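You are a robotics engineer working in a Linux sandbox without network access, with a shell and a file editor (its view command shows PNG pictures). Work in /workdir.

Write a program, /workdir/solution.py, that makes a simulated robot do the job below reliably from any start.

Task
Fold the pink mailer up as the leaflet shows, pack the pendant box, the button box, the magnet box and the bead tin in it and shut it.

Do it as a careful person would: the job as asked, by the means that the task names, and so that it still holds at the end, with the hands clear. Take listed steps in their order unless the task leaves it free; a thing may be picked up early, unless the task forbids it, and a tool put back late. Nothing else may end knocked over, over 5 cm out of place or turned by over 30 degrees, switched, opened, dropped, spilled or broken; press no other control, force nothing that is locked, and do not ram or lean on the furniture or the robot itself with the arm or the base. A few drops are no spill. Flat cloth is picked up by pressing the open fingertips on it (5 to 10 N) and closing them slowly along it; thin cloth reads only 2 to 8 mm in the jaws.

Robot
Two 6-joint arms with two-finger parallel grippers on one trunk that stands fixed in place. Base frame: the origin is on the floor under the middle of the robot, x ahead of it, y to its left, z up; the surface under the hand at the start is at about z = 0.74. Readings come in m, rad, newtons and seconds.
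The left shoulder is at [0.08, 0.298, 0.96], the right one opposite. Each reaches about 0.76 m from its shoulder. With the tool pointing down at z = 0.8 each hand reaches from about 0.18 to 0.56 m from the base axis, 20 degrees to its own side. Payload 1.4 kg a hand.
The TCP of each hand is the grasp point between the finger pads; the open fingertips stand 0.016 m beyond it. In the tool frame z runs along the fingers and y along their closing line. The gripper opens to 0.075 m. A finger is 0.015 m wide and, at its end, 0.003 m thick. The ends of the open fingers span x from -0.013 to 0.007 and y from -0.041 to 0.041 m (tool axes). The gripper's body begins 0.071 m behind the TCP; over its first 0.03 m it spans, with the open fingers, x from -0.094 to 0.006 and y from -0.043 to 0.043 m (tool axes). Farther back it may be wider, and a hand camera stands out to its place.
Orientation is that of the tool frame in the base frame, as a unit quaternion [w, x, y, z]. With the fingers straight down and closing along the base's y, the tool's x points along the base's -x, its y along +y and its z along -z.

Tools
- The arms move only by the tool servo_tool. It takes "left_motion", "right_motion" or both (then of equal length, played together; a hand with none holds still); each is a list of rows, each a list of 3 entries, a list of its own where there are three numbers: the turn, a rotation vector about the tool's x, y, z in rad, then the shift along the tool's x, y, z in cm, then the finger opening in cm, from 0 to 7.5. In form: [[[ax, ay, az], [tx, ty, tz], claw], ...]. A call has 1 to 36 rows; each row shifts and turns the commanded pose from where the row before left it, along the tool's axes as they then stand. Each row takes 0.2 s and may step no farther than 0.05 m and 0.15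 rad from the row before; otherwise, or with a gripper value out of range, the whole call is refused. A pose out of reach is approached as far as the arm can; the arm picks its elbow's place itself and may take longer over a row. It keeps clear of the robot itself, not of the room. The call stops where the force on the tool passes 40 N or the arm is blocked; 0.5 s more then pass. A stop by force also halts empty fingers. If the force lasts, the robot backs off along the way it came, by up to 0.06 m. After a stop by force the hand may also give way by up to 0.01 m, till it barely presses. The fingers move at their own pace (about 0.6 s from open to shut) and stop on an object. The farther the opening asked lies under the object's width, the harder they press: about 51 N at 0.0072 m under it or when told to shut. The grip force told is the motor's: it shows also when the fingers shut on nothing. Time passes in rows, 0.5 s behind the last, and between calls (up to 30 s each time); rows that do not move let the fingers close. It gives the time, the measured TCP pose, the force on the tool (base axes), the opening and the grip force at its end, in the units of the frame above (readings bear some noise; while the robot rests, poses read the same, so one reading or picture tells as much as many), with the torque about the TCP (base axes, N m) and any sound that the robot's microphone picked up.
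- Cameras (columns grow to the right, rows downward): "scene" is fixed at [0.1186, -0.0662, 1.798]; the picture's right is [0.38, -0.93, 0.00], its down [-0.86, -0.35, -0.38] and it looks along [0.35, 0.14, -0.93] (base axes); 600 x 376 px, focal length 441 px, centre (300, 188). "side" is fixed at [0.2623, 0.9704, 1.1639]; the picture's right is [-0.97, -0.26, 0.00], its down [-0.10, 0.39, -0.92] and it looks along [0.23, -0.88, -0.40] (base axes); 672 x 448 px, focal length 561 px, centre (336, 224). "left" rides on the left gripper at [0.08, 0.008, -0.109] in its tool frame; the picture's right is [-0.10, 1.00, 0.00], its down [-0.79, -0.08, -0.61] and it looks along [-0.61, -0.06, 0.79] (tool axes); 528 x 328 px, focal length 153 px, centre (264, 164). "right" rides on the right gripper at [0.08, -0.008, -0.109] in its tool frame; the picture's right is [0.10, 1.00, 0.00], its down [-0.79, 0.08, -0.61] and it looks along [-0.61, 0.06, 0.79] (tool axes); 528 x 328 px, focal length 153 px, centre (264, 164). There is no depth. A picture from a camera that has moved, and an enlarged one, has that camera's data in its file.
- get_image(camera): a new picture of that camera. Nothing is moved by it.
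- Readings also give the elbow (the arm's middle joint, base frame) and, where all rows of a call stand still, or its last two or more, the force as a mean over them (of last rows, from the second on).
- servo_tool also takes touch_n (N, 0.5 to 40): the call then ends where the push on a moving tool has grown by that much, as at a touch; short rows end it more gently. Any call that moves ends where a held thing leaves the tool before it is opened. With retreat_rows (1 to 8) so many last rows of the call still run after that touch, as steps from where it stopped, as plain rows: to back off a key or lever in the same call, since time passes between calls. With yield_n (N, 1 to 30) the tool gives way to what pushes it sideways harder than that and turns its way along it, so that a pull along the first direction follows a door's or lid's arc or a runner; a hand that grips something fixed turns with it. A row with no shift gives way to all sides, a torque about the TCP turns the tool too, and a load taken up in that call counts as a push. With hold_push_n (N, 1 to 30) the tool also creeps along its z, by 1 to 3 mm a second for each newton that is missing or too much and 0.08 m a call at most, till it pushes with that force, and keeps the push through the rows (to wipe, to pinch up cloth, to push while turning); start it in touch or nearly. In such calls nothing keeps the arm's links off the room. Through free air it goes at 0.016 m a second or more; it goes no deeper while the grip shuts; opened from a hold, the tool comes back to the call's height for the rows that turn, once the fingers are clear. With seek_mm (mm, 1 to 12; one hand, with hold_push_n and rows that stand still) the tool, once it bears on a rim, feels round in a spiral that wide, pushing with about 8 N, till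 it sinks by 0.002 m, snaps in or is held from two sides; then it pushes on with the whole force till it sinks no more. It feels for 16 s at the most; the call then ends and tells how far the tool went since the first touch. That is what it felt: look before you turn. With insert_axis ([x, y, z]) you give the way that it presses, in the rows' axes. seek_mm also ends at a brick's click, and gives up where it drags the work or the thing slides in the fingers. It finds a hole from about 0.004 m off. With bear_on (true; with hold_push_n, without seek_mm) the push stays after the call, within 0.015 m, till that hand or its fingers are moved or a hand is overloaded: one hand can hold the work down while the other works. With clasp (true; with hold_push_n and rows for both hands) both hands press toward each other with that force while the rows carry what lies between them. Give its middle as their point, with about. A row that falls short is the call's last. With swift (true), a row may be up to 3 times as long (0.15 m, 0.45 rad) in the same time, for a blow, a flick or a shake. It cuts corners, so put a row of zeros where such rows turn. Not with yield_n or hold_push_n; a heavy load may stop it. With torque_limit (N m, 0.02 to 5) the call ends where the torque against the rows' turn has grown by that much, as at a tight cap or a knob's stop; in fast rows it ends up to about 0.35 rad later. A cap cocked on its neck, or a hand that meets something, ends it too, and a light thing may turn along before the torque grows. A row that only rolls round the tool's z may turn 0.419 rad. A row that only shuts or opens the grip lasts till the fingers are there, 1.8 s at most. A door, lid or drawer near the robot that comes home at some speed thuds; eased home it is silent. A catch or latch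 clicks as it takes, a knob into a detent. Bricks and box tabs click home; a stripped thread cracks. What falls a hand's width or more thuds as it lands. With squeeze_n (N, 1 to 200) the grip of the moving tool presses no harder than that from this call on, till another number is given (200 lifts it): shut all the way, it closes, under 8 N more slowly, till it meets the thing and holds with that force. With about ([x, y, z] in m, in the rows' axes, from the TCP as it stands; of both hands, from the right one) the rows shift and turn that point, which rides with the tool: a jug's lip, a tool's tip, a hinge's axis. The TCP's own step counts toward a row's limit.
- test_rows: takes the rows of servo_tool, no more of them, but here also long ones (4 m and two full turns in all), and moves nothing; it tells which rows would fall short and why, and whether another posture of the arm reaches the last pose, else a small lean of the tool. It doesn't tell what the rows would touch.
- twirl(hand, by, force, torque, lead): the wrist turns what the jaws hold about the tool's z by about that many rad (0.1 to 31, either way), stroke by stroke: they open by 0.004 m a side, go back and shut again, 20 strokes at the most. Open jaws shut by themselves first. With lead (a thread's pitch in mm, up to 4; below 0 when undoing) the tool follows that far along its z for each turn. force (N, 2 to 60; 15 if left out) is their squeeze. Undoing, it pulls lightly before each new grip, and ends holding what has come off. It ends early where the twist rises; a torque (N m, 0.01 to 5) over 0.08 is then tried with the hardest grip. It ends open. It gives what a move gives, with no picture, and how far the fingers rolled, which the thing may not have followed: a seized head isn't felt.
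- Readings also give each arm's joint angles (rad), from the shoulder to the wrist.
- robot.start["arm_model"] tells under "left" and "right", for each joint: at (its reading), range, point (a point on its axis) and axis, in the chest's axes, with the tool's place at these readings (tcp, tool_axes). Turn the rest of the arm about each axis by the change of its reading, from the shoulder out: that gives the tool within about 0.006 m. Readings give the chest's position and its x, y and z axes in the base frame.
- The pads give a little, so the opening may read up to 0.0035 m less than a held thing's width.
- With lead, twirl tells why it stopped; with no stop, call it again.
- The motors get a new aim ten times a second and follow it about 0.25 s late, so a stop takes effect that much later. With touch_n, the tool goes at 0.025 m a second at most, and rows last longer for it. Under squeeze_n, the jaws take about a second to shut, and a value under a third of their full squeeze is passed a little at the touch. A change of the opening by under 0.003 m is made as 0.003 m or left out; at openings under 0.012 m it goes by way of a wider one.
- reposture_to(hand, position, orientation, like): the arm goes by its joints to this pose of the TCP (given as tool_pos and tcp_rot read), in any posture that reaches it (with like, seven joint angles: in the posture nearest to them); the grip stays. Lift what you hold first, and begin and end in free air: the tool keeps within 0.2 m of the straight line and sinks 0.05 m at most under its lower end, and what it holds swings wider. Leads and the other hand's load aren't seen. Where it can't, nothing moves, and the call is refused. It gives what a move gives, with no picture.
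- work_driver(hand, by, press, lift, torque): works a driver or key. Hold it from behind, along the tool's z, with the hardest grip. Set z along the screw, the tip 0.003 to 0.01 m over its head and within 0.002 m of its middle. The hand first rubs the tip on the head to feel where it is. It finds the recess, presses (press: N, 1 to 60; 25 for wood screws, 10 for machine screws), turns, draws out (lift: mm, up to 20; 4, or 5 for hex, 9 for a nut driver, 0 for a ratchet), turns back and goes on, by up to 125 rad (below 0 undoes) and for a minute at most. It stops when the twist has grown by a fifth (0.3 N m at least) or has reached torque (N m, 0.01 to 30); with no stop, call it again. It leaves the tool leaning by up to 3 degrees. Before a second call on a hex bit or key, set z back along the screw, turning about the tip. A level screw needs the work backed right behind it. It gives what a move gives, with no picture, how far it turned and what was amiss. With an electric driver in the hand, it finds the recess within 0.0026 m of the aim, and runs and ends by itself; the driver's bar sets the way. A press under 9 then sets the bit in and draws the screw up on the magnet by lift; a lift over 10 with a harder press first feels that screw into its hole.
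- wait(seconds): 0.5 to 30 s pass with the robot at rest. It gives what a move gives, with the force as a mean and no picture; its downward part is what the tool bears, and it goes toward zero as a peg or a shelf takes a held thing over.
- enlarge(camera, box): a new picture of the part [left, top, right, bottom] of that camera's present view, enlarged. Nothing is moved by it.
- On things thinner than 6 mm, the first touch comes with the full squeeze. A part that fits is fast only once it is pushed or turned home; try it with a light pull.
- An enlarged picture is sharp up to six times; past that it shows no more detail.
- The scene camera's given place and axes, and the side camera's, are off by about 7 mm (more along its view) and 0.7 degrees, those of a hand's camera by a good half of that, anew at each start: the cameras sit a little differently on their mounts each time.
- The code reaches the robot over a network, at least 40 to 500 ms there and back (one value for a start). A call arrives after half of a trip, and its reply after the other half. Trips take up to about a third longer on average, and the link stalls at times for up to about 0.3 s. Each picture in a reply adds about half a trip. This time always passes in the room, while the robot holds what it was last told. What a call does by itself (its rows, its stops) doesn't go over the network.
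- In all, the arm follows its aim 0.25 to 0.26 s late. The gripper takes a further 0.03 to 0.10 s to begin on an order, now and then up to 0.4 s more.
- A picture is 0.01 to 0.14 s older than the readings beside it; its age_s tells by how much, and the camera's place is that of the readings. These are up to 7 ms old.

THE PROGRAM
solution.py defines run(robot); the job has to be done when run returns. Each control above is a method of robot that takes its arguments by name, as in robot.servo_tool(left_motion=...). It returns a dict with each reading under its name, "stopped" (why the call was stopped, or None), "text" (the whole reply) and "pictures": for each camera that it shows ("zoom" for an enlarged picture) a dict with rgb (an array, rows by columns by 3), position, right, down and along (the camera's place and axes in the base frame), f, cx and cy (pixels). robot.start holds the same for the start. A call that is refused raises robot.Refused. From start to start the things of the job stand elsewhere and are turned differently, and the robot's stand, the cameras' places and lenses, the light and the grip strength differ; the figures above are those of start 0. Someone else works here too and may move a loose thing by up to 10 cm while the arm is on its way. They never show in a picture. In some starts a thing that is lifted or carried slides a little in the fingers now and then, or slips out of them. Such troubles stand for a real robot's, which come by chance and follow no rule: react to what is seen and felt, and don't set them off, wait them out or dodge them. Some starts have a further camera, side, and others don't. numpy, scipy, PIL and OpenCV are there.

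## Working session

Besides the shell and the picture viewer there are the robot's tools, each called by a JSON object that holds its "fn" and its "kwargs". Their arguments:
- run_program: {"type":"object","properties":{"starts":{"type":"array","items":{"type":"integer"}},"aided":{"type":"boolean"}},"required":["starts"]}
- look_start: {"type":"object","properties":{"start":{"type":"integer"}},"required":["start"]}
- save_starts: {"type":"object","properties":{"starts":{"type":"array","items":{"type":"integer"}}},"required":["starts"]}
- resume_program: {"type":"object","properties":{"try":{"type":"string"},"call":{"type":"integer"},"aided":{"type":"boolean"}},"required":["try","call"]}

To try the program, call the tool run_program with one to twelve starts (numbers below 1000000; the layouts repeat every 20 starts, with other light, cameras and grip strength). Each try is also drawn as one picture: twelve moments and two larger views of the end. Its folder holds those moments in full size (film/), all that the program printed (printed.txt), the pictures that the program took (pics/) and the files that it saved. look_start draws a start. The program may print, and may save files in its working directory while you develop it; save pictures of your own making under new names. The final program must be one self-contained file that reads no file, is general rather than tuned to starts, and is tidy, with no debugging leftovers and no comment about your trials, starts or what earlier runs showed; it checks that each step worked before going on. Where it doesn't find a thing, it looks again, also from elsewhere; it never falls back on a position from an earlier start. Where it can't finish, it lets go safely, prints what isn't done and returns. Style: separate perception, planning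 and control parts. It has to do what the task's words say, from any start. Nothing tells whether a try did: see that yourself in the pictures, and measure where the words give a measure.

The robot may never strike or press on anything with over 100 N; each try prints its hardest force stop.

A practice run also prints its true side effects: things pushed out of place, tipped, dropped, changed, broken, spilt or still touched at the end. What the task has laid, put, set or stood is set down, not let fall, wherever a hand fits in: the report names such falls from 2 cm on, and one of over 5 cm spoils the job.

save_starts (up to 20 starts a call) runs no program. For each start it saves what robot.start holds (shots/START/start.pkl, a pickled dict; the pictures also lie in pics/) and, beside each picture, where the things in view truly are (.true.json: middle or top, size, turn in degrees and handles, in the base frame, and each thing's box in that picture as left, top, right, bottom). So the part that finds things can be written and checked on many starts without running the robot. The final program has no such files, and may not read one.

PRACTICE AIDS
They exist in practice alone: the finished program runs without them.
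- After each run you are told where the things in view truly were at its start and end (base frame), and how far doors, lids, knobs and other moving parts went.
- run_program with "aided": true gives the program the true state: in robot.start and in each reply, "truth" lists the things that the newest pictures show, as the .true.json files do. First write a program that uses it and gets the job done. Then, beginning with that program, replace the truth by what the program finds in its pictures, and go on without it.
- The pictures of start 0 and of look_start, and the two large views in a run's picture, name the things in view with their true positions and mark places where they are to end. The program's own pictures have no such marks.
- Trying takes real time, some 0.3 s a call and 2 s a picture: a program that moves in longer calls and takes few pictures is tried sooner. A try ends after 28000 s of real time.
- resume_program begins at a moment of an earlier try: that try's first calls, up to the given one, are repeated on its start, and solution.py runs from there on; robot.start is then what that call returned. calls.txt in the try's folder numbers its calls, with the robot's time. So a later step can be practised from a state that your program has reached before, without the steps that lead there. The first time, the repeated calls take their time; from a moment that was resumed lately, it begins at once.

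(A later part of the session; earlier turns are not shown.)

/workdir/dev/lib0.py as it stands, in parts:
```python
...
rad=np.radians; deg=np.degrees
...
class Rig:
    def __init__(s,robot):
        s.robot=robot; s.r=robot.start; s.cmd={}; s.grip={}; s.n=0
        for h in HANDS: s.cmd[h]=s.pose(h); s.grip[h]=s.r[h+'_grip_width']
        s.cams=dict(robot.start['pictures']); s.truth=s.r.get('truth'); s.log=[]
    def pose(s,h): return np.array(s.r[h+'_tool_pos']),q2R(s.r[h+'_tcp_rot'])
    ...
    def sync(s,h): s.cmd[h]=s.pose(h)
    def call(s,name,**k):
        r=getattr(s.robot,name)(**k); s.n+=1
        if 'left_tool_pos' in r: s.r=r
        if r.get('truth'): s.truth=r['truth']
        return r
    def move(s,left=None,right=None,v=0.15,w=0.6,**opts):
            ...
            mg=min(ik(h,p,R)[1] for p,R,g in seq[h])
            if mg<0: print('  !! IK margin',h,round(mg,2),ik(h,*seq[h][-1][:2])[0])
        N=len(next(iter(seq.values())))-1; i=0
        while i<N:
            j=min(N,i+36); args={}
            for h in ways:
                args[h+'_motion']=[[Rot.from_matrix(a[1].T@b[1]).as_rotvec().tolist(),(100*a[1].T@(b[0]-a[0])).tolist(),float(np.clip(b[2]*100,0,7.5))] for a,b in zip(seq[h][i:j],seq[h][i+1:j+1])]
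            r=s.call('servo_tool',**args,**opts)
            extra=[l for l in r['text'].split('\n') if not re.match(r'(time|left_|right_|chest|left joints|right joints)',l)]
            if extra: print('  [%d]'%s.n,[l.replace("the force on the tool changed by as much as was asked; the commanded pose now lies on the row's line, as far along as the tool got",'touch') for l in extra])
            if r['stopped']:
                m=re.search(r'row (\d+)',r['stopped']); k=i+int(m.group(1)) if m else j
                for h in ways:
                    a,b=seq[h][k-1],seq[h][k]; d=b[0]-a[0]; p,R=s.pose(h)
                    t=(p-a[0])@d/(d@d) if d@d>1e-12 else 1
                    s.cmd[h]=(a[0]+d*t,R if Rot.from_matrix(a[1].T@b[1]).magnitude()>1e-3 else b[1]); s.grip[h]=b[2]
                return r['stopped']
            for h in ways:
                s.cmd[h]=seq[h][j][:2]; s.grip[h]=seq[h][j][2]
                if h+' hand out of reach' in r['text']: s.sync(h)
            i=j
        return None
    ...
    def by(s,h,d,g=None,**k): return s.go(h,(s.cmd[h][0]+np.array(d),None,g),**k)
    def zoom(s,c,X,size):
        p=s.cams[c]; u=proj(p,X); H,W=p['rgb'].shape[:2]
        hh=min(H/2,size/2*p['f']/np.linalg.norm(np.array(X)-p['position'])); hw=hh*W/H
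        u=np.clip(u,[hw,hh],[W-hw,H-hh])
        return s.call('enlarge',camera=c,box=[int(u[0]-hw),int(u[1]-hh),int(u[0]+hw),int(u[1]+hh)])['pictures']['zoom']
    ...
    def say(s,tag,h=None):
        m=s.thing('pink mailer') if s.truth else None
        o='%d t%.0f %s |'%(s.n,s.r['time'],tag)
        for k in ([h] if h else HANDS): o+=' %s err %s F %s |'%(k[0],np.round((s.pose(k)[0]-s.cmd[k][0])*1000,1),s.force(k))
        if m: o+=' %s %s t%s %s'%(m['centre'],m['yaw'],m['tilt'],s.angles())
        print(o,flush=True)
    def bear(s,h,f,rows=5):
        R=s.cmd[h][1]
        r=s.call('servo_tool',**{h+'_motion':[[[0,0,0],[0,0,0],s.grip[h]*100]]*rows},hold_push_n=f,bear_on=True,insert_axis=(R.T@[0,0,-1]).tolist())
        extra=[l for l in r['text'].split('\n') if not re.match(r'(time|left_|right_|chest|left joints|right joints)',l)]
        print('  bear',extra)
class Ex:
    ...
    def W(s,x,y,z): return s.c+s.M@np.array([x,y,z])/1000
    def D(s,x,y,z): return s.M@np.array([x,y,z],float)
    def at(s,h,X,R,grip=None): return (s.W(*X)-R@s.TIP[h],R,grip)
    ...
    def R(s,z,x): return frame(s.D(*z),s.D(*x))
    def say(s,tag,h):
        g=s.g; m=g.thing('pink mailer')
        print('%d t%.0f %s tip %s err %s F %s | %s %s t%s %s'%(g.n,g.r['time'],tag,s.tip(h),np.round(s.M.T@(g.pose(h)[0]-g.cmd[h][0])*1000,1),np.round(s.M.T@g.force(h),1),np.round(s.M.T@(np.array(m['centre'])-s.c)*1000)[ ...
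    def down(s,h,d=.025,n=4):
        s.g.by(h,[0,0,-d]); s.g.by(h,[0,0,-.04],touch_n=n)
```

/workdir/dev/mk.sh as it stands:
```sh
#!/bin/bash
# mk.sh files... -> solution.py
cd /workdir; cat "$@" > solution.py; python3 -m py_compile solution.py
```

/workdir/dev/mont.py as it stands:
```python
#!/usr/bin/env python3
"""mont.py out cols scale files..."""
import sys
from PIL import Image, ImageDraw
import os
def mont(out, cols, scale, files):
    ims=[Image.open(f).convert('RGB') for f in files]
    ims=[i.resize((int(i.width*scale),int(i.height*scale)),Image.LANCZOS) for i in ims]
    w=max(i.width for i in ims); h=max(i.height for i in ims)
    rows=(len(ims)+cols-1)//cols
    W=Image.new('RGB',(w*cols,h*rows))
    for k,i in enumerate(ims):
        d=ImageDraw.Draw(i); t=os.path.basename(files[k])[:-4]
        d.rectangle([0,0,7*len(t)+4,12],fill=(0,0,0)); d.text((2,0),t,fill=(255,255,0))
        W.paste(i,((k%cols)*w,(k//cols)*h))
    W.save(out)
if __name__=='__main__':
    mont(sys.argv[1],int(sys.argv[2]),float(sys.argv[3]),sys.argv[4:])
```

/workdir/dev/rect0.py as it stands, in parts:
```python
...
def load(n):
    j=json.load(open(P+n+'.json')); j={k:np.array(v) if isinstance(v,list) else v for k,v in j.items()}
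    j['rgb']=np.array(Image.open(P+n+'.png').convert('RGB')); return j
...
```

{"fn": "run_program", "kwargs": {"starts": [16], "aided": true}}

```text
start 16: the program ran to its end; ended at 65 s after 52 calls; force stops 0; side effects: order box is still touched; picture: runs/008_start16/film.png
truly, at the start (base frame, m): pink mailer middle [0.384, 0.004, 0.741], turned -94.0 degrees; pendant box middle [0.564, 0.199, 0.748], turned 64.0 degrees; pink mailer inside top [0.388, 0.003, 0.743], turned -94.0 degrees; button box middle [0.535, 0.317, 0.748], turned 130.0 degrees; magnet box middle [0.49, -0.245, 0.748], turned 169.0 degrees; bead tin middle [0.35, -0.351, 0.748], turned 58.0 degrees; pink mailer left inner wall middle [0.396, 0.208, 0.741], turned to 0.0 degrees (shut 90.0, open 0.0); pink mailer left wall top middle [0.394, 0.167, 0.741], turned to 0.0 degrees (shut 90.0, open 0.0); pink mailer right inner wall middle [0.371, -0.201, 0.741], turned to 0.0 degrees (shut 90.0, open 0.0); pink mailer left front ear middle [0.302, 0.112, 0.741], turned to -0.0 degrees (shut 90.0, open 0.0); pink mailer left outer wall middle [0.391, 0.125, 0.741], turned to -0.0 degrees (shut 90.0, open 0.0); pink mailer right wall top middle [0.374, -0.16, 0.741], turned to 0.0 degrees (shut 90.0, open 0.0)
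truly, at the end (base frame, m): pink mailer middle [0.383, 0.006, 0.741], turned -94.0 degrees; pendant box middle [0.564, 0.199, 0.748], turned 64.0 degrees; pink mailer inside top [0.387, 0.006, 0.743], turned -94.0 degrees; button box middle [0.535, 0.317, 0.748], turned 130.0 degrees; magnet box middle [0.49, -0.245, 0.748], turned 169.0 degrees; bead tin middle [0.35, -0.351, 0.748], turned 58.0 degrees; pink mailer right front ear middle [0.288, -0.09, 0.742], turned to 0.1 degrees (shut 90.0, open 0.0); pink mailer right outer wall middle [0.375, -0.115, 0.742], turned to 0.1 degrees (shut 90.0, open 0.0); pink mailer front wall middle [0.294, 0.012, 0.741], turned to 0.1 degrees (shut 90.0, open 0.0); pink mailer left inner wall middle [0.397, 0.211, 0.742], turned to 0.1 degrees (shut 90.0, open 0.0); pink mailer right wall top middle [0.373, -0.157, 0.742], turned to -0.0 degrees (shut 90.0, open 0.0); pink mailer left wall top middle [0.394, 0.17, 0.742], turned to 0.0 degrees (shut 90.0, open 0.0); pink mailer right back ear middle [0.465, -0.102, 0.741], turned to 0.0 degrees (shut 90.0, open 0.0); pink mailer back wall middle [0.473, 0.001, 0.742], turned to -0.0 degrees (shut 90.0, open 0.0); pink mailer right inner wall middle [0.37, -0.198, 0.742], turned to -0.0 degrees (shut 90.0, open 0.0); pink mailer left outer wall middle [0.391, 0.128, 0.742], turned to -0.0 degrees (shut 90.0, open 0.0)
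truly, parts that move: pink mailer left inner wall turns from 90 (shut) to 0 (open) degrees: 0 at the start, 0 to 5.7 on the way, 0.1 at the end; pink mailer left wall top turns from 90 (shut) to 0 (open) degrees: 0 at the start, 0 to 6 on the way, 0 at the end; pink mailer right inner wall turns from 90 (shut) to 0 (open) degrees: 0 at the start, 0 to 0 on the way, -0 at the end; pink mailer left front ear turns from 90 (shut) to 0 (open) degrees: -0 at the start, -0 to 8.6 on the way, -0 at the end; pink mailer left outer wall turns from 90 (shut) to 0 (open) degrees: -0 at the start, -0 to 5.6 on the way, -0 at the end; pink mailer right wall top turns from 90 (shut) to 0 (open) degrees: 0 at the start, 0 to 0 on the way, -0 at the end; pink mailer right front ear turns from 90 (shut) to 0 (open) degrees: -0 at the start, -0 to 0.1 on the way, 0.1 at the end; pink mailer right outer wall turns from 90 (shut) to 0 (open) degrees: -0 at the start, -0 to 0.1 on the way, 0.1 at the end
tilt 25 push 14
  [23] ['stopped in row 2 (left hand): touch']
23 t32 touch tip [-136.6  -85.1    1.2] err [ 0.2 -0.1  0. ] F [-1.3  1.1  3. ] | [0. 0.] -94.0 t0 
24 t34 edge tip [-131.4  -86.1    0.5] err [-16.1  -1.1  -2.7] F [-9.9  1.  15.8] | [0. 0.] -94.0 t0 
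25 t35 lift 2 tip [-131.3  -85.8    0.9] err [-16.1  -0.9  -4.2] F [-6.9  2.6  8.3] | [0. 0.] -94.0 t0 
26 t36 lift 4 tip [-120.1  -86.5    3.9] err [-6.2 -1.6 -2.2] F [-1.4  1.   2.5] | [0. 0.] -94.0 t0 
27 t37 lift 6 tip [-115.6  -86.     7.3] err [-2.7 -1.  -0.3] F [ 0.2  1.2 -2.1] | [0. 0.] -94.0 t0 
29 t39 lift 8 tip [-114.   -84.6    9.3] err [-1.5  0.4 -0.2] F [ 0.1  0.4 -1. ] | [0. 0.] -94.0 t0 
30 t40 lift 12 tip [-113.   -83.7   12.1] err [-1.4  1.2 -1.3] F [ 0.7  1.  -0.6] | [-1. -0.] -94.0 t0 
31 t41 lift 18 tip [-111.1  -84.1   18.5] err [-1.6  0.8 -0.9] F [-0.3 -0.2 -1.1] | [-1. -0.] -94.0 t0 
32 t42 lift 25 tip [-107.5  -84.6   25.6] err [-1.7  0.2 -0.8] F [ 0.2 -0.5  0.4] | [-1. -0.] -94.0 t0 
33 t43 lift 32 tip [-101.6  -84.6   32.5] err [-1.1  0.2 -0.8] F [-0.8  0.9 -1.5] | [-1. -0.] -94.0 t0 
35 t45 off tip [-141.9  -83.7   33.8] err [-1.5  1.2  0.5] F [ 0.4 -0.6 -0.6] | [-1. -0.] -94.0 t0 
--- tilt 15 push 14
  [39] ['stopped in row 2 (left hand): touch']
39 t50 touch tip [-251.1  -28.5    0.2] err [ 0.9 -0.4  0. ] F [-1.2  2.6  2.3] | [0. 0.] -94.0 t0 
40 t53 edge tip [-238.5  -29.1    0.2] err [-9.6 -1.3 -1.1] F [-4.2  0.3 -0.1] | [0. 0.] -94.0 t0 
41 t54 lift 2 tip [-238.3  -28.8    1.7] err [-9.4 -1.  -1.6] F [-4.   0.4  0. ] | [0. 0.] -94.0 t0 LOW=0.4
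42 t55 lift 4 tip [-238.2  -28.7    3.2] err [-9.2 -0.8 -2.2] F [-3.8 -0.6  0.2] | [0. 0.] -94.0 t0 LOW=1.0
43 t56 lift 6 tip [-238.4  -28.7    5.3] err [-9.5 -0.8 -2.1] F [-3.4 -1.2 -1.1] | [0. 0.] -94.0 t0 LOW=1.5
45 t57 lift 8 tip [-238.5  -28.7    7.8] err [-9.7 -0.9 -1.6] F [-3.5  1.4 -1.5] | [0. 0.] -94.0 t0 LIW=0.8 LOW=1.8 LWT=0.9
46 t58 lift 12 tip [-238.1  -28.8   11.5] err [-9.5 -0.9 -1.9] F [-3.6 -0.7 -1.3] | [0. 0.] -94.0 t0 LIW=1.6 LOW=2.3 LWT=1.8
47 t60 lift 18 tip [-237.4  -28.7   17.1] err [-9.4 -0.8 -2.3] F [-3.1 -0.2 -0.7] | [0. 0.] -94.0 t0 LIW=3.2 LOW=2.7 LWT=3.4
48 t61 lift 25 tip [-236.2  -28.6   24. ] err [-9.2 -0.7 -2.4] F [-4.  -0.1 -1.3] | [0. 0.] -94.0 t0 LIW=5.0 LOW=3.5 LWT=5.2
49 t62 lift 32 tip [-234.9  -28.8   31.8] err [-9.1 -0.9 -1.6] F [-2.9 -0.1 -1.7] | [0. 0.] -94.0 t0 LIW=5.6 LOW=5.6 LWT=6.0
51 t64 off tip [-266.8  -27.3   33.7] err [-1.9  0.8  1.3] F [ 0.8  0.2 -0.6] | [0. 0.] -94.0 t0
```

```bash
cd /workdir; R=$(ls -d runs/* | tail -1); head -16 $R/printed.txt | cut -c1-200; python3 dev/mont.py pics/m.png 3 .8 $R/pics/*zoom.png
```

```text
  [3] ['stopped in row 1 (right hand): touch']
  bear []
4 t8 bear tip [ 59.  -45.8   3.1] err [-0.8 -0.5 -2.9] F [ 7.8  0.8 25. ] | [0. 0.] -94.0 t0 
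--- tilt 5 push 14
  [7] ['stopped in row 2 (left hand): touch']
7 t14 touch tip [-136.   -85.6   -0.5] err [ 1.  -0.6  0. ] F [0.2 3.1 3.3] | [0. 0.] -94.0 t0 
8 t16 edge tip [-118.7  -83.8    0.3] err [-5.4  0.9  0.3] F [-3.6 -1.4  0.6] | [0. 0.] -94.0 t0 LFE=0.9
9 t17 lift 2 tip [-118.6  -83.7    1.4] err [-5.2  0.9 -0.7] F [-1.3  1.4 -0.8] | [0. 0.] -94.0 t0 LFE=1.5
10 t18 lift 4 tip [-118.5  -83.7    3.3] err [-5.3  1.  -0.9] F [-2.4  2.  -1.7] | [0. 0.] -94.0 t0 LFE=3.3
11 t19 lift 6 tip [-118.4  -83.9    5.4] err [-5.4  0.7 -0.7] F [-2.   1.2 -0.9] | [0. 0.] -94.0 t0 LFE=6.0
13 t20 lift 8 tip [-118.3  -84.     7.5] err [-5.6  0.7 -0.7] F [-2.6  1.  -1.9] | [0. 0.] -94.0 t0 LFE=8.6
14 t21 lift 12 tip [-115.   -85.9   11. ] err [-3.3 -1.1 -0.9] F [-0.8  0.9 -1.2] | [0. 0.] -94.0 t0 
15 t22 lift 18 tip [-110.7  -83.7   17.4] err [-1.3  1.1 -0.2] F [ 0.2  0.6 -2.4] | [-1. -0.] -94.0 t0 
16 t24 lift 25 tip [-107.   -84.1   23.8] err [-1.1  0.7 -0.8] F [ 0.3  0.2 -1.2] | [-1. -0.] -94.0 t0 
17 t25 lift 32 tip [-101.4  -83.    30.6] err [-0.9  1.8 -1. ] F [-0.3  0.1 -0.7] | [-1. -1.] -94.0 t0 
19 t27 off tip [-141.1  -84.7   31.2] err [-0.7  0.3 -0.4] F [0.3 0.2 0.4] | [-1. -1.] -94.0 t0 
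```

View /workdir/pics/m.png

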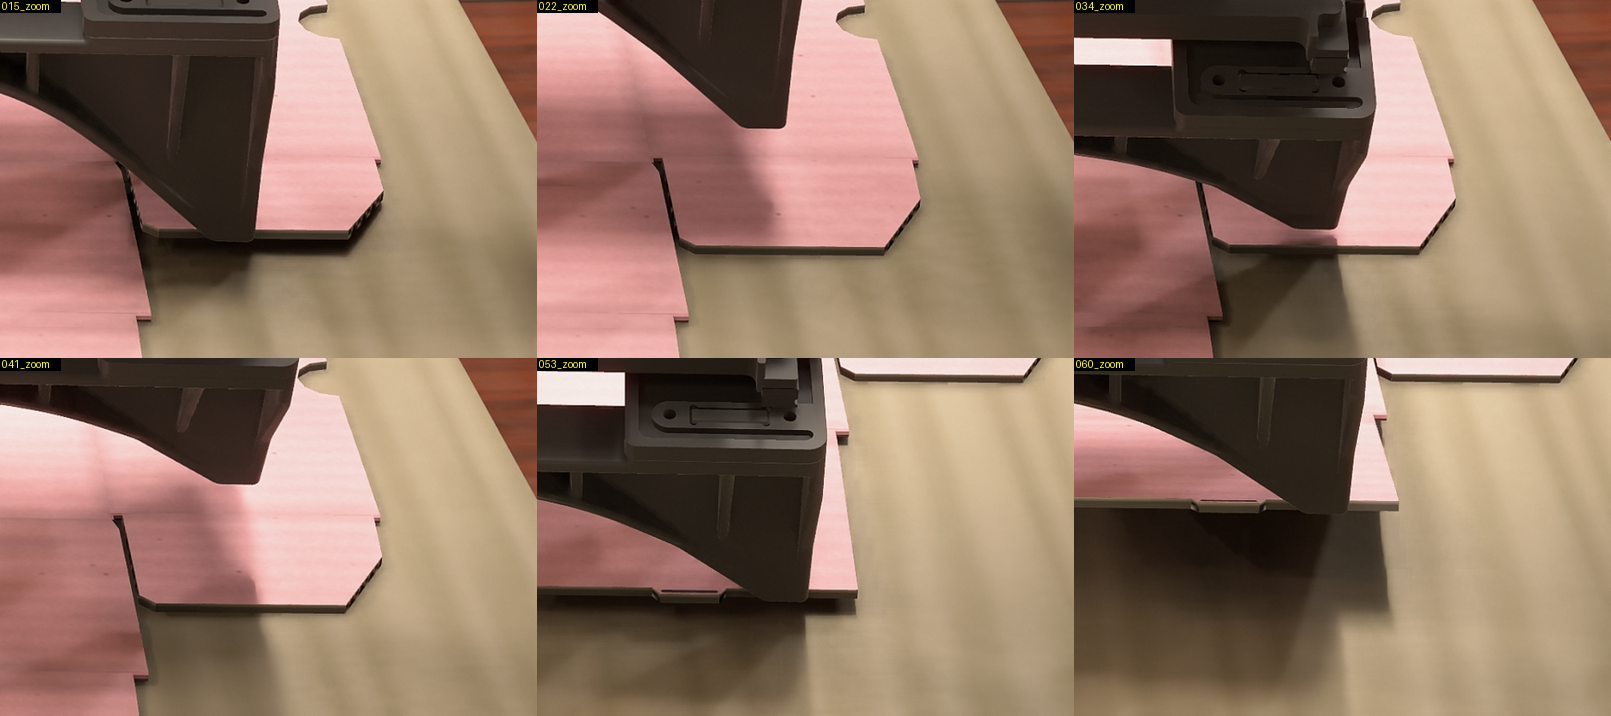

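```bash
cd /workdir; cat > dev/e1.py <<'EOF'
def run(robot):
    e=Ex(robot); g=e.g
    Rr=e.R((-0.6,0,-1),(0,-1,0))
    g.move(right=[e.at('right',(70,-25,40),Rr,0.0)],v=.2)
    e.down('right'); g.bear('right',20); e.say('bear','right')
    Rl=e.R((np.tan(rad(8)),0,-1),(0,-1,0))
    s=-np.sign(Rl[:,1]@e.D(1,0,0)); e.TIP['left']=np.array([0.002,s*0.03,0.016])
    g.move(left=[e.at('left',(-252,-25,40),Rl,0.06)],v=.2)
    e.down('left'); e.say('touch','left')
    g.by('left',e.D(.024,0,0),v=.02); e.say('edge','left')
    p0=g.cmd['left'][0].copy()
    def ch(a):
        a=rad(a); return np.array([158.2-77*np.cos(a)-6.8*np.cos(2*a)-74.4*np.cos(3*a),0,77*np.sin(a)+6.8*np.sin(2*a)+74.4*np.sin(3*a)])
    for a in (3,6,10,14,18,22,26):
        g.go('left',(p0+e.D(*ch(a))/1000,),v=.03); e.say('lift %d'%a,'left')
        if a in(14,26): g.zoom('side',e.W(-150,0,50),.25)
    def go(X,R=None,gr=None,v=.05): g.go('left',e.at('left',X,Rl if R is None else R,gr),v=v); e.say(str(X),'left')
    go((-165,-25,80)); go((-150,-25,50)); 
    go((-220,-25,40)); 
    go((-130,-25,50)); go((-110,-25,55)); go((-220,-25,40)); 
    g.zoom('side',e.W(-150,0,50),.25)
EOF
dev/mk.sh dev/lib0.py dev/e1.py
```

```text
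(no output)
```

{"fn": "run_program", "kwargs": {"starts": [16], "aided": true}}

```text
start 16: the program ran to its end; ended at 41 s after 24 calls; force stops 0; side effects: order box is still touched; picture: runs/009_start16/film.png
truly, at the start (base frame, m): pink mailer middle [0.384, 0.004, 0.741], turned -94.0 degrees; pendant box middle [0.564, 0.199, 0.748], turned 64.0 degrees; pink mailer inside top [0.388, 0.003, 0.743], turned -94.0 degrees; button box middle [0.535, 0.317, 0.748], turned 130.0 degrees; magnet box middle [0.49, -0.245, 0.748], turned 169.0 degrees; bead tin middle [0.35, -0.351, 0.748], turned 58.0 degrees; pink mailer left inner wall middle [0.396, 0.208, 0.741], turned to 0.0 degrees (shut 90.0, open 0.0); pink mailer left wall top middle [0.394, 0.167, 0.741], turned to 0.0 degrees (shut 90.0, open 0.0); pink mailer right inner wall middle [0.371, -0.201, 0.741], turned to 0.0 degrees (shut 90.0, open 0.0); pink mailer left front ear middle [0.302, 0.112, 0.741], turned to -0.0 degrees (shut 90.0, open 0.0); pink mailer left outer wall middle [0.391, 0.125, 0.741], turned to -0.0 degrees (shut 90.0, open 0.0); pink mailer right wall top middle [0.374, -0.16, 0.741], turned to 0.0 degrees (shut 90.0, open 0.0)
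truly, at the end (base frame, m): pink mailer middle [0.384, 0.013, 0.741], turned -94.0 degrees; pendant box middle [0.564, 0.199, 0.748], turned 64.0 degrees; pink mailer inside top [0.388, 0.013, 0.743], turned -94.0 degrees; button box middle [0.535, 0.317, 0.748], turned 130.0 degrees; magnet box middle [0.49, -0.245, 0.748], turned 169.0 degrees; bead tin middle [0.35, -0.351, 0.748], turned 58.0 degrees; pink mailer right outer wall middle [0.376, -0.108, 0.742], turned to 0.0 degrees (shut 90.0, open 0.0); pink mailer left inner wall middle [0.398, 0.217, 0.748], turned to 0.3 degrees (shut 90.0, open 0.0); pink mailer left wall top middle [0.395, 0.177, 0.742], turned to 8.3 degrees (shut 90.0, open 0.0); pink mailer right front ear middle [0.289, -0.083, 0.742], turned to 0.1 degrees (shut 90.0, open 0.0); pink mailer left outer wall middle [0.393, 0.135, 0.742], turned to 0.1 degrees (shut 90.0, open 0.0); pink mailer right wall top middle [0.373, -0.15, 0.742], turned to -0.0 degrees (shut 90.0, open 0.0); pink mailer front wall middle [0.295, 0.019, 0.742], turned to 0.1 degrees (shut 90.0, open 0.0); pink mailer right back ear middle [0.465, -0.095, 0.742], turned to 0.0 degrees (shut 90.0, open 0.0); pink mailer left front ear middle [0.303, 0.122, 0.742], turned to 0.2 degrees (shut 90.0, open 0.0); pink mailer right inner wall middle [0.37, -0.191, 0.742], turned to -0.0 degrees (shut 90.0, open 0.0)
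truly, parts that move: pink mailer left inner wall turns from 90 (shut) to 0 (open) degrees: 0 at the start, 0 to 15.3 on the way, 0.3 at the end; pink mailer left wall top turns from 90 (shut) to 0 (open) degrees: 0 at the start, 0 to 29.6 on the way, 8.3 at the end; pink mailer right inner wall turns from 90 (shut) to 0 (open) degrees: 0 at the start, 0 to 0 on the way, -0 at the end; pink mailer left front ear turns from 90 (shut) to 0 (open) degrees: -0 at the start, -0 to 0.2 on the way, 0.2 at the end; pink mailer left outer wall turns from 90 (shut) to 0 (open) degrees: -0 at the start, -0 to 6.1 on the way, 0.1 at the end; pink mailer right wall top turns from 90 (shut) to 0 (open) degrees: 0 at the start, 0 to 0 on the way, -0 at the end; pink mailer right outer wall turns from 90 (shut) to 0 (open) degrees: -0 at the start, -0 to 0.1 on the way, 0 at the end; pink mailer right front ear turns from 90 (shut) to 0 (open) degrees: -0 at the start, -0 to 0.1 on the way, 0.1 at the end
  [3] ['stopped in row 1 (right hand): touch']
  bear []
4 t8 bear tip [ 63.  -25.9   4.5] err [-6.3 -0.4 -3.4] F [ 8.7 -0.6 20.1] | [-5. -0.] -94.0 t0 
  [7] ['stopped in row 2 (left hand): touch']
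7 t13 touch tip [-252.5  -24.9   -0.4] err [-0.5  0.   0. ] F [-0.7  0.5  1.8] | [-8. -1.] -94.0 t0 
8 t15 edge tip [-244.6  -25.    -0.5] err [-15.3  -0.4  -2. ] F [-6.3 -0.8  0.5] | [-8. -1.] -94.0 t0 
9 t16 lift 3 tip [-243.6  -25.    15.3] err [-15.2  -0.5  -2.8] F [-5.7 -0.4  0.6] | [-8. -1.] -94.0 t0 LIW=3.2 LOW=2.3 LWT=3.4
10 t18 lift 6 tip [-239.6  -24.9   31.9] err [-14.4  -0.4  -2.4] F [-5.1  0.9  0. ] | [-8. -1.] -94.0 t0 LIW=9.5 LOW=2.2 LWT=9.6
11 t20 lift 10 tip [-231.7  -24.8   51.4] err [-13.9  -0.1  -3.1] F [-4.5 -0.   1.3] | [-8. -1.] -94.0 t0 LIW=14.0 LOW=5.4 LWT=14.4
12 t21 lift 14 tip [-216.5  -24.9   70.7] err [-9.8 -0.1 -1.9] F [-1.6  2.3 -0.7] | [-8. -1.] -94.0 t0 LIW=15.3 LOW=6.1 LWT=29.5
14 t23 lift 18 tip [-194.7  -24.7   85.9] err [-2.3  0.2 -1.9] F [-0.5  0.4 -1.1] | [-8. -1.] -94.0 t0 LWT=8.2
15 t25 lift 22 tip [-178.5  -24.5  100.4] err [-2.1  0.4 -0.9] F [-0.6 -1.3 -0.9] | [-8. -1.] -94.0 t0 LWT=8.3
16 t26 lift 26 tip [-160.   -23.8  110.6] err [-1.3  1.1 -1. ] F [-0.3 -1.6 -0.2] | [-8. -1.] -94.0 t0 LWT=8.3
18 t29 (-165, -25, 80) tip [-165.2  -23.5   80.4] err [-0.2  1.5  0.4] F [-0.2  0.1  0.2] | [-9. -1.] -94.0 t0 LWT=8.3
19 t30 (-150, -25, 50) tip [-151.3  -24.7   50.8] err [-1.3  0.2  0.8] F [-0.1 -0.9  0.3] | [-9. -1.] -94.0 t0 LWT=8.3
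20 t33 (-220, -25, 40) tip [-221.4  -25.7   39.6] err [-1.3 -0.6 -0.5] F [-0.1  0.9 -0.8] | [-9. -1.] -94.0 t0 LWT=8.3
21 t36 (-130, -25, 50) tip [-129.1  -25.1   50.1] err [ 0.8 -0.3  0.3] F [-0.1 -0.6  0. ] | [-9. -1.] -94.0 t0 LWT=8.3
22 t37 (-110, -25, 55) tip [-109.6  -24.4   54.8] err [ 0.3  0.5 -0. ] F [0.7 0.1 0.5] | [-9. -1.] -94.0 t0 LWT=8.3
23 t40 (-220, -25, 40) tip [-220.9  -26.5   38.1] err [-0.8 -1.4 -2. ] F [-0.1  1.  -0.2] | [-9. -1.] -94.0 t0 LWT=8.3
```

```bash
cd /workdir; python3 - <<'EOF'
s=open('dev/lib0.py').read()
s=s.replace("s.cams=dict(robot.start['pictures']);","s.cams=pickle.load(open('/workdir/shots/%d/start.pkl'%(int(re.search(r'start(\\d+)',os.getcwd()).group(1))%20),'rb'))['pictures']; s.cams.update(robot.start.get('pictures',{}));")
open('dev/lib0.py','w').write(s)
EOF
cat > dev/e1.py <<'EOF'
def run(robot):
    e=Ex(robot); g=e.g
    g.grip['right']=0
    Rl=e.R((1,0,-1),(0,-1,0))
    def go(X,R=None,gr=None,v=.08,say=True):
        g.go('left',e.at('left',X,Rl if R is None else R,gr),v=v)
        if say: e.say(str(np.round(X)),'left')
    go((-265,-20,30),gr=0); go((-260,-20,3)); go((-220,-20,3)); go((-170,-20,12)); go((-150,-20,20))
    P=lambda a,r=62: (-83-r*np.cos(rad(a))-4*np.sin(rad(a)),-20,1.5+r*np.sin(rad(a))-4*np.cos(rad(a)))
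    for a in (45,70,90,110,130,150):
        g.go('left',*[e.at('left',P(b),Rl) for b in np.arange(30,a+1,10)],e.at('left',P(a),Rl),v=.1); e.say('at %d'%a,'left')
        if a==90: g.zoom('side',e.W(-80,0,50),.3)
        g.go('left',*[e.at('left',P(b),Rl) for b in np.arange(a,19,-10)],v=.15); e.say('   off','left')
    g.call('wait',seconds=20); e.say('wait','left')
    g.zoom('side',e.W(-80,0,50),.3)
EOF
dev/mk.sh dev/lib0.py dev/e1.py; tail -3 runs/009_start16/calls.txt
```

```text
22 36.9 s servo_tool
23 40.2 s servo_tool
24 40.5 s enlarge
```

{"fn": "resume_program", "kwargs": {"try": "009_start16", "call": 23, "aided": true}}

```text
start 16: the program ran to its end; ended at 102 s after 20 calls; force stops 4, the hardest at 46 N; side effects: none; picture: runs/010_start16/film.png
truly, at the start (base frame, m): pink mailer middle [0.384, 0.004, 0.741], turned -94.0 degrees; pendant box middle [0.564, 0.199, 0.748], turned 64.0 degrees; pink mailer inside top [0.388, 0.003, 0.743], turned -94.0 degrees; button box middle [0.535, 0.317, 0.748], turned 130.0 degrees; magnet box middle [0.49, -0.245, 0.748], turned 169.0 degrees; bead tin middle [0.35, -0.351, 0.748], turned 58.0 degrees; pink mailer left inner wall middle [0.396, 0.208, 0.741], turned to 0.0 degrees (shut 90.0, open 0.0); pink mailer left wall top middle [0.394, 0.167, 0.741], turned to 0.0 degrees (shut 90.0, open 0.0); pink mailer right inner wall middle [0.371, -0.201, 0.741], turned to 0.0 degrees (shut 90.0, open 0.0); pink mailer left front ear middle [0.302, 0.112, 0.741], turned to -0.0 degrees (shut 90.0, open 0.0); pink mailer left outer wall middle [0.391, 0.125, 0.741], turned to -0.0 degrees (shut 90.0, open 0.0); pink mailer right wall top middle [0.374, -0.16, 0.741],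 turned to 0.0 degrees (shut 90.0, open 0.0)
truly, at the end (base frame, m): pink mailer middle [0.381, -0.18, 0.742], turned -90.0 degrees; pendant box middle [0.564, 0.199, 0.748], turned 64.0 degrees; pink mailer inside top [0.385, -0.18, 0.743], turned -90.0 degrees; button box middle [0.535, 0.317, 0.748], turned 130.0 degrees; magnet box middle [0.511, -0.323, 0.748], turned -148.0 degrees; bead tin middle [0.356, -0.445, 0.748], turned 57.0 degrees; pink mailer left outer wall middle [0.38, -0.058, 0.741], turned to -0.0 degrees (shut 90.0, open 0.0); pink mailer left wall top middle [0.38, -0.016, 0.742], turned to 7.7 degrees (shut 90.0, open 0.0); pink mailer left front ear middle [0.292, -0.077, 0.742], turned to 0.3 degrees (shut 90.0, open 0.0); pink mailer left inner wall middle [0.38, 0.025, 0.748], turned to 0.3 degrees (shut 90.0, open 0.0); pink mailer left back ear middle [0.469, -0.077, 0.742], turned to 0.3 degrees (shut 90.0, open 0.0); pink mailer front wall middle [0.291, -0.18, 0.742], turned to 0.1 degrees (shut 90.0, open 0.0); pink mailer back wall middle [0.471, -0.179, 0.742], turned to 0.0 degrees (shut 90.0, open 0.0); pink mailer left lid wing middle [0.557, -0.079, 0.742], turned to 0.1 degrees (shut 90.0, open 0.0); pink mailer right front ear middle [0.293, -0.283, 0.742], turned to 0.0 degrees (shut 90.0, open 0.0); pink mailer lid middle [0.559, -0.179, 0.742], turned to -0.0 degrees (shut 90.0, open 0.0)
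truly, parts that move: pink mailer left inner wall turns from 90 (shut) to 0 (open) degrees: 0 at the start, -0.4 to 15.3 on the way, 0.3 at the end; pink mailer left wall top turns from 90 (shut) to 0 (open) degrees: 0 at the start, 0 to 29.6 on the way, 7.7 at the end; pink mailer right inner wall turns from 90 (shut) to 0 (open) degrees: 0 at the start, 0 to 0 on the way, -0 at the end; pink mailer left front ear turns from 90 (shut) to 0 (open) degrees: -0 at the start, -0 to 0.3 on the way, 0.3 at the end; pink mailer left outer wall turns from 90 (shut) to 0 (open) degrees: -0 at the start, -0 to 6.1 on the way, -0 at the end; pink mailer right wall top turns from 90 (shut) to 0 (open) degrees: 0 at the start, 0 to 0 on the way, -0 at the end; pink mailer right outer wall turns from 90 (shut) to 0 (open) degrees: -0 at the start, -0 to 0.1 on the way, 0 at the end; pink mailer right front ear turns from 90 (shut) to 0 (open) degrees: -0 at the start, -0 to 0.1 on the way, 0 at the end
| [15.  0.] -94.0 t0 LIW=1.2 LWT=8.9
  [6] ['stops so far: 3, the hardest at 46 N', 'stopped in row 3 (left hand): the force on the tool passed its limit at 40 N (the readings are from after the stop); the commanded pose is now the measured one']
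6 t49 at 45 tip [-216.6  -18.     0.5] err [ 0.8  2.1 -2.8] F [-0.6  1.8 -0.6] | [26.  1.] -94.0 t0 LIW=1.2 LWT=9.3
  [7] ['stops so far: 3, the hardest at 46 N']
7 t51    off tip [-139.7  -21.4    0.5] err [  4.7  -1.3 -21. ] F [ 0.1 -0.3  2.1] | [101.   2.] -93.0 t0 LIW=1.7 LWT=9.6
  [8] ['stops so far: 3, the hardest at 46 N']
8 t54 at 70 tip [-101.   -24.2   19.8] err [ 10.6  -4.  -35.9] F [-0.7  0.5 -1. ] | [135.   4.] -92.0 t0 LIW=3.7 LOW=2.8 LWT=13.3
  [9] ['stops so far: 3, the hardest at 46 N']
9 t56    off tip [-138.2  -21.3   -0.4] err [  7.5  -1.2 -17. ] F [-1.  -0.1  5.3] | [135.   4.] -92.0 t0 LIW=3.0 LOW=0.4 LWT=11.8
  [10] ['stops so far: 3, the hardest at 46 N']
10 t58 at 90 tip [-80.1 -24.1  21.6] err [ 10.5  -4.  -39.2] F [-1.  -1.   0.5] | [158.   7.] -91.0 t0 LIW=3.4 LOW=0.7 LWT=12.5
  [12] ['stops so far: 3, the hardest at 46 N']
12 t61    off tip [-139.8  -20.9   -0.5] err [  5.9  -0.8 -17.1] F [-1.1  0.2  8.5] | [158.   7.] -91.0 t0 LIW=3.0 LOW=0.5 LWT=11.8
  [13] ['stops so far: 3, the hardest at 46 N']
13 t64 at 110 tip [-59.2 -25.   12.9] err [ 10.   -4.9 -45.5] F [-0.6 -0.8  0.8] | [180.   9.] -90.0 t0 LIW=1.5 LWT=9.4
  [14] ['stops so far: 3, the hardest at 46 N']
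14 t67    off tip [-139.1  -20.8   -0. ] err [  6.7  -0.6 -16.6] F [-0.4 -1.   6.3] | [180.   9.] -90.0 t0 LIW=1.5 LWT=9.5
  [15] ['stops so far: 3, the hardest at 46 N']
15 t70 at 130 tip [-45.9 -24.9   1.7] err [  4.   -4.7 -47.2] F [-5.8  1.8  9.9] | [193.  10.] -90.0 t0 LWT=7.7
  [16] ['stops so far: 3, the hardest at 46 N']
16 t73    off tip [-137.9  -20.8   -0.3] err [  7.8  -0.6 -16.9] F [-0.3 -0.2  7.3] | [193.  10.] -90.0 t0 LWT=7.7
  [17] ['stops so far: 4, the hardest at 46 N', 'stopped in row 13 (left hand): the force on the tool passed its limit at 40 N (the readings are from after the stop); the commanded pose is now the measured one']
17 t76 at 150 tip [-45.6 -23.4   2.7] err [-21.5  -3.4 -17.2] F [0.  1.4 2.1] | [193.  10.] -90.0 t0 LWT=7.7
  [18] ['stops so far: 4, the hardest at 46 N']
18 t80    off tip [-164.5  -21.2   32.4] err [-18.2  -1.2  16.1] F [0.3 1.1 0. ] | [193.  10.] -90.0 t0 LWT=7.7
19 t101 wait tip [-164.5  -21.8   32.1] err [-18.2  -1.7  15.8] F [ 0.8 -0.4  0. ] | [193.  10.] -90.0 t0 LWT=7.7
```

```bash
cd /workdir; R=$(ls -d runs/* | tail -1); head -12 $R/printed.txt | cut -c1-250; python3 dev/mont.py pics/m.png 3 .8 $R/film/0[0-5]*.png
```

```text
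1 t42 [-265  -20   30] tip [-263.9  -17.9   31.4] err [1.1 2.1 1.4] F [ 1.5 -1.3  0.5] | [0. 0.] -94.0 t0 LWT=8.3
2 t44 [-260  -20    3] tip [-258.7  -18.2    3.9] err [1.3 1.7 0.9] F [0.6 0.1 0.6] | [-1. -0.] -94.0 t0 LWT=8.3
3 t45 [-220  -20    3] tip [-238.3  -18.9   -0.7] err [-17.4   1.   -2.9] F [-20.    1.4  13. ] | [0. 0.] -94.0 t0 LIW=-0.4 LWT=6.7
  [4] ['stops so far: 1, the hardest at 46 N', 'stopped in row 4 (left hand): the force on the tool passed its limit at 46 N (the readings are from after the stop); the commanded pose is now the measured one']
4 t46 [-170  -20   12] tip [-237.7  -21.4   -0.3] err [-0.2 -1.2  1.1] F [-3.3 -1.1  4.9] | [ 9. -0.] -94.0 t0 LIW=1.1 LWT=8.9
  [5] ['stops so far: 2, the hardest at 46 N', 'stopped in row 4 (left hand): the force on the tool passed its limit at 40 N (the readings are from after the stop); the commanded pose is now the measured one']
5 t48 [-150  -20   20] tip [-226.9  -19.2   -0.1] err [ 0.1  1.  -0.5] F [-3.6  1.6  3.9] | [15.  0.] -94.0 t0 LIW=1.2 LWT=8.9
  [6] ['stops so far: 3, the hardest at 46 N', 'stopped in row 3 (left hand): the force on the tool passed its limit at 40 N (the readings are from after the stop); the commanded pose is now the measured one']
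6 t49 at 45 tip [-216.6  -18.     0.5] err [ 0.8  2.1 -2.8] F [-0.6  1.8 -0.6] | [26.  1.] -94.0 t0 LIW=1.2 LWT=9.3
  [7] ['stops so far: 3, the hardest at 46 N']
7 t51    off tip [-139.7  -21.4    0.5] err [  4.7  -1.3 -21. ] F [ 0.1 -0.3  2.1] | [101.   2.] -93.0 t0 LIW=1.7 LWT=9.6
  [8] ['stops so far: 3, the hardest at 46 N']
```

View /workdir/pics/m.png

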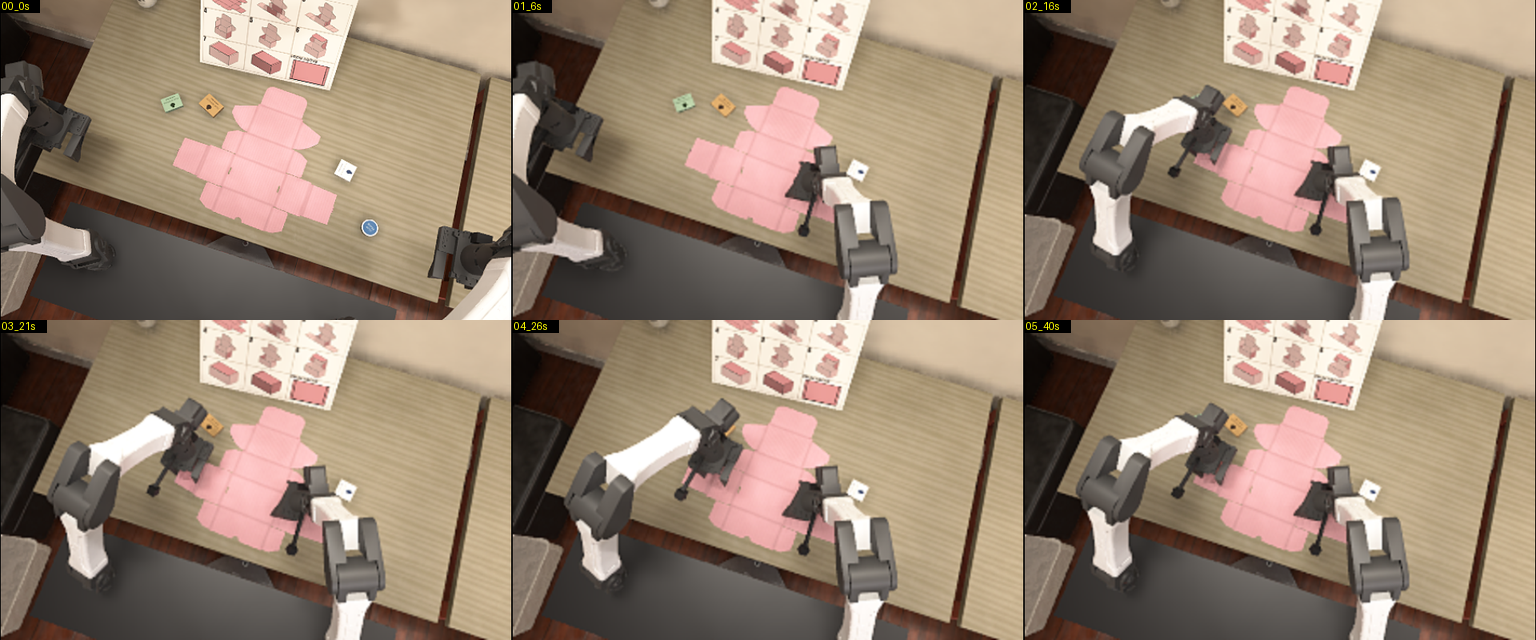

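```bash
cd /workdir; python3 - <<'EOF'
s=open('dev/lib0.py').read()
s=s.replace("s.grip[h]=b[2]\n","s.grip[h]=b[2]\n                    if 'now the measured one' in r['stopped']: s.sync(h)\n")
s=s.replace("if not re.match(r'(time|left_|right_|chest|left joints|right joints)',l)]","if not re.match(r'(time|left_|right_|chest|left joints|right joints|stops so far)',l)]")
open('dev/lib0.py','w').write(s)
s=open('dev/e1.py').read()
s=s.replace("go((-220,-20,3)); go((-170,-20,12)); go((-150,-20,20))","go((-238,-20,3)); go((-228,-20,25)); go((-200,-20,40)); go((-170,-20,35)); go((-150,-20,25))")
open('dev/e1.py','w').write(s)
EOF
dev/mk.sh dev/lib0.py dev/e1.py
```

```text
(no output)
```

{"fn": "resume_program", "kwargs": {"try": "009_start16", "call": 23, "aided": true}}

```text
start 16: the program ran to its end; ended at 103 s after 22 calls; force stops 0; side effects: order box is still touched; order box left inner is still touched; picture: runs/011_start16/film.png
truly, at the start (base frame, m): pink mailer middle [0.384, 0.004, 0.741], turned -94.0 degrees; pendant box middle [0.564, 0.199, 0.748], turned 64.0 degrees; pink mailer inside top [0.388, 0.003, 0.743], turned -94.0 degrees; button box middle [0.535, 0.317, 0.748], turned 130.0 degrees; magnet box middle [0.49, -0.245, 0.748], turned 169.0 degrees; bead tin middle [0.35, -0.351, 0.748], turned 58.0 degrees; pink mailer left inner wall middle [0.396, 0.208, 0.741], turned to 0.0 degrees (shut 90.0, open 0.0); pink mailer left wall top middle [0.394, 0.167, 0.741], turned to 0.0 degrees (shut 90.0, open 0.0); pink mailer right inner wall middle [0.371, -0.201, 0.741], turned to 0.0 degrees (shut 90.0, open 0.0); pink mailer left front ear middle [0.302, 0.112, 0.741], turned to -0.0 degrees (shut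 90.0, open 0.0); pink mailer left outer wall middle [0.391, 0.125, 0.741], turned to -0.0 degrees (shut 90.0, open 0.0); pink mailer right wall top middle [0.374, -0.16, 0.741], turned to 0.0 degrees (shut 90.0, open 0.0)
truly, at the end (base frame, m): pink mailer middle [0.386, 0.028, 0.741], turned -94.0 degrees; pendant box middle [0.564, 0.199, 0.748], turned 64.0 degrees; pink mailer inside top [0.39, 0.027, 0.743], turned -94.0 degrees; button box middle [0.535, 0.317, 0.748], turned 130.0 degrees; magnet box middle [0.49, -0.245, 0.748], turned 169.0 degrees; bead tin middle [0.35, -0.351, 0.748], turned 58.0 degrees; pink mailer left wall top middle [0.398, 0.19, 0.744], turned to 39.6 degrees (shut 90.0, open 0.0); pink mailer left outer wall middle [0.395, 0.149, 0.741], turned to -0.1 degrees (shut 90.0, open 0.0); pink mailer right outer wall middle [0.377, -0.094, 0.742], turned to 0.3 degrees (shut 90.0, open 0.0); pink mailer left inner wall middle [0.4, 0.221, 0.771], turned to 2.1 degrees (shut 90.0, open 0.0); pink mailer right front ear middle [0.29, -0.068, 0.742], turned to 0.1 degrees (shut 90.0, open 0.0); pink mailer right wall top middle [0.373, -0.136, 0.742], turned to -0.1 degrees (shut 90.0, open 0.0); pink mailer left front ear middle [0.305, 0.137, 0.742], turned to 0.2 degrees (shut 90.0, open 0.0); pink mailer front wall middle [0.296, 0.034, 0.742], turned to 0.2 degrees (shut 90.0, open 0.0); pink mailer right back ear middle [0.466, -0.081, 0.742], turned to 0.2 degrees (shut 90.0, open 0.0); pink mailer left back ear middle [0.481, 0.124, 0.742], turned to 0.0 degrees (shut 90.0, open 0.0)
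truly, parts that move: pink mailer left inner wall turns from 90 (shut) to 0 (open) degrees: 0 at the start, 0 to 16.8 on the way, 2.1 at the end; pink mailer left wall top turns from 90 (shut) to 0 (open) degrees: 0 at the start, 0 to 128.1 on the way, 39.6 at the end; pink mailer right inner wall turns from 90 (shut) to 0 (open) degrees: 0 at the start, -0.1 to 0 on the way, -0.1 at the end; pink mailer left front ear turns from 90 (shut) to 0 (open) degrees: -0 at the start, -0 to 0.2 on the way, 0.2 at the end; pink mailer left outer wall turns from 90 (shut) to 0 (open) degrees: -0 at the start, -0.1 to 16.6 on the way, -0.1 at the end; pink mailer right wall top turns from 90 (shut) to 0 (open) degrees: 0 at the start, -0.1 to 0 on the way, -0.1 at the end; pink mailer right outer wall turns from 90 (shut) to 0 (open) degrees: 0 at the start, 0 to 0.3 on the way, 0.3 at the end; pink mailer right front ear turns from 90 (shut) to 0 (open) degrees: 0.1 at the start, 0.1 to 0.1 on the way, 0.1 at the end
1 t42 [-265  -20   30] tip [-263.9  -17.9   31.4] err [1.1 2.1 1.4] F [ 1.5 -1.3  0.5] | [0. 0.] -94.0 t0 LWT=8.3
2 t44 [-260  -20    3] tip [-258.7  -18.2    3.9] err [1.3 1.7 0.9] F [0.6 0.1 0.6] | [-1. -0.] -94.0 t0 LWT=8.3
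3 t45 [-238  -20    3] tip [-241.4  -18.6    1.3] err [-3.2  1.3 -1.5] F [-4.7  1.8 -0.9] | [-1. -0.] -94.0 t0 LWT=7.2
4 t46 [-228  -20   25] tip [-232.7  -17.6   21.3] err [-4.4  2.4 -3.4] F [-3.   0.4 -0.9] | [-1. -0.] -94.0 t0 LIW=6.7 LWT=18.1
5 t47 [-200  -20   40] tip [-203.2  -17.1   39.7] err [-3.   2.8 -0.1] F [-5.4  1.8  2.3] | [-1. -0.] -94.0 t0 LIW=16.8 LWT=33.4
6 t48 [-170  -20   35] tip [-171.2  -17.4   33.5] err [-1.2  2.5 -1.4] F [-1.7  0.8 -0.6] | [-1. -0.] -94.0 t0 LIW=14.8 LOW=13.0 LWT=35.1
7 t50 [-150  -20   25] tip [-162.   -17.4   19.7] err [-11.3   2.4  -4.6] F [-10.7   0.1   1.9] | [-1. -0.] -94.0 t0 LIW=11.2 LOW=11.5 LWT=44.3
8 t51 at 45 tip [-150.1  -16.7   28.2] err [-19.1   3.1 -13. ] F [-10.5   0.4   0.8] | [-1. -0.] -94.0 t0 LIW=5.0 LOW=16.6 LWT=120.6
9 t52    off tip [-155.2  -17.3   13.7] err [-13.2   2.5  -9.4] F [-6.5 -2.   2.9] | [-1. -0.] -94.0 t0 LIW=5.0 LOW=5.6 LWT=122.0
10 t54 at 70 tip [-111.   -17.9   56.5] err [-2.8  2.  -1.7] F [-1.6  0.1  0.6] | [-1. -0.] -94.0 t0 LIW=9.9 LOW=9.2 LWT=121.0
11 t56    off tip [-140.9  -18.3   22.1] err [1.5 1.6 2.9] F [ 0.2 -0.3  2.5] | [-1. -0.] -94.0 t0 LIW=10.0 LWT=128.1
12 t59 at 90 tip [-88.3 -19.7  62.8] err [-1.3  0.3 -0.7] F [-1.2  0.5 -0.8] | [-1. -0.] -94.0 t0 LIW=10.4 LOW=9.5 LWT=127.3
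14 t62    off tip [-114.8  -22.8   55.3] err [25.8 -2.6 33.7] F [ 8.2 -0.7 10.4] | [-14.   0.] -94.0 t0 LIW=13.7 LWT=122.5
15 t65 at 110 tip [-65.6 -18.6  62.3] err [-0.2  1.4  1.1] F [ 0.4 -2.4  0.8] | [-15.  -0.] -94.0 t0 LIW=4.1 LOW=3.2 LWT=72.4
16 t68    off tip [-147.5  -18.4   24.9] err [-4.8  1.5  6. ] F [-11.2  -4.5  15.4] | [-15.  -0.] -94.0 t0 LIW=2.6 LWT=48.6
17 t71 at 130 tip [-45.2 -18.8  53.2] err [1.  1.1 1.5] F [0.2 0.  0.4] | [-15.  -0.] -94.0 t0 LOW=1.2 LWT=63.1
18 t74    off tip [-150.8  -18.8   21.1] err [-7.9  1.1  2.4] F [-11.6  -3.5  12.3] | [-15.   1.] -94.0 t0 LIW=2.0 LWT=40.0
19 t78 at 150 tip [-31.1 -19.1  39.5] err [0.1 0.8 3.4] F [-0.3 -1.1  1.3] | [-15.   1.] -94.0 t0 LOW=0.7
20 t81    off tip [-148.   -19.4   20.3] err [-5.1  0.6  1.6] F [-9.3 -2.9 11.3] | [-15.   1.] -94.0 t0 LIW=2.3 LWT=40.2
21 t102 wait tip [-148.4  -19.3   19.8] err [-5.4  0.6  1.1] F [-8.5 -2.  10.5] | [-15.   1.] -94.0 t0 LIW=2.2 LWT=39.6
```

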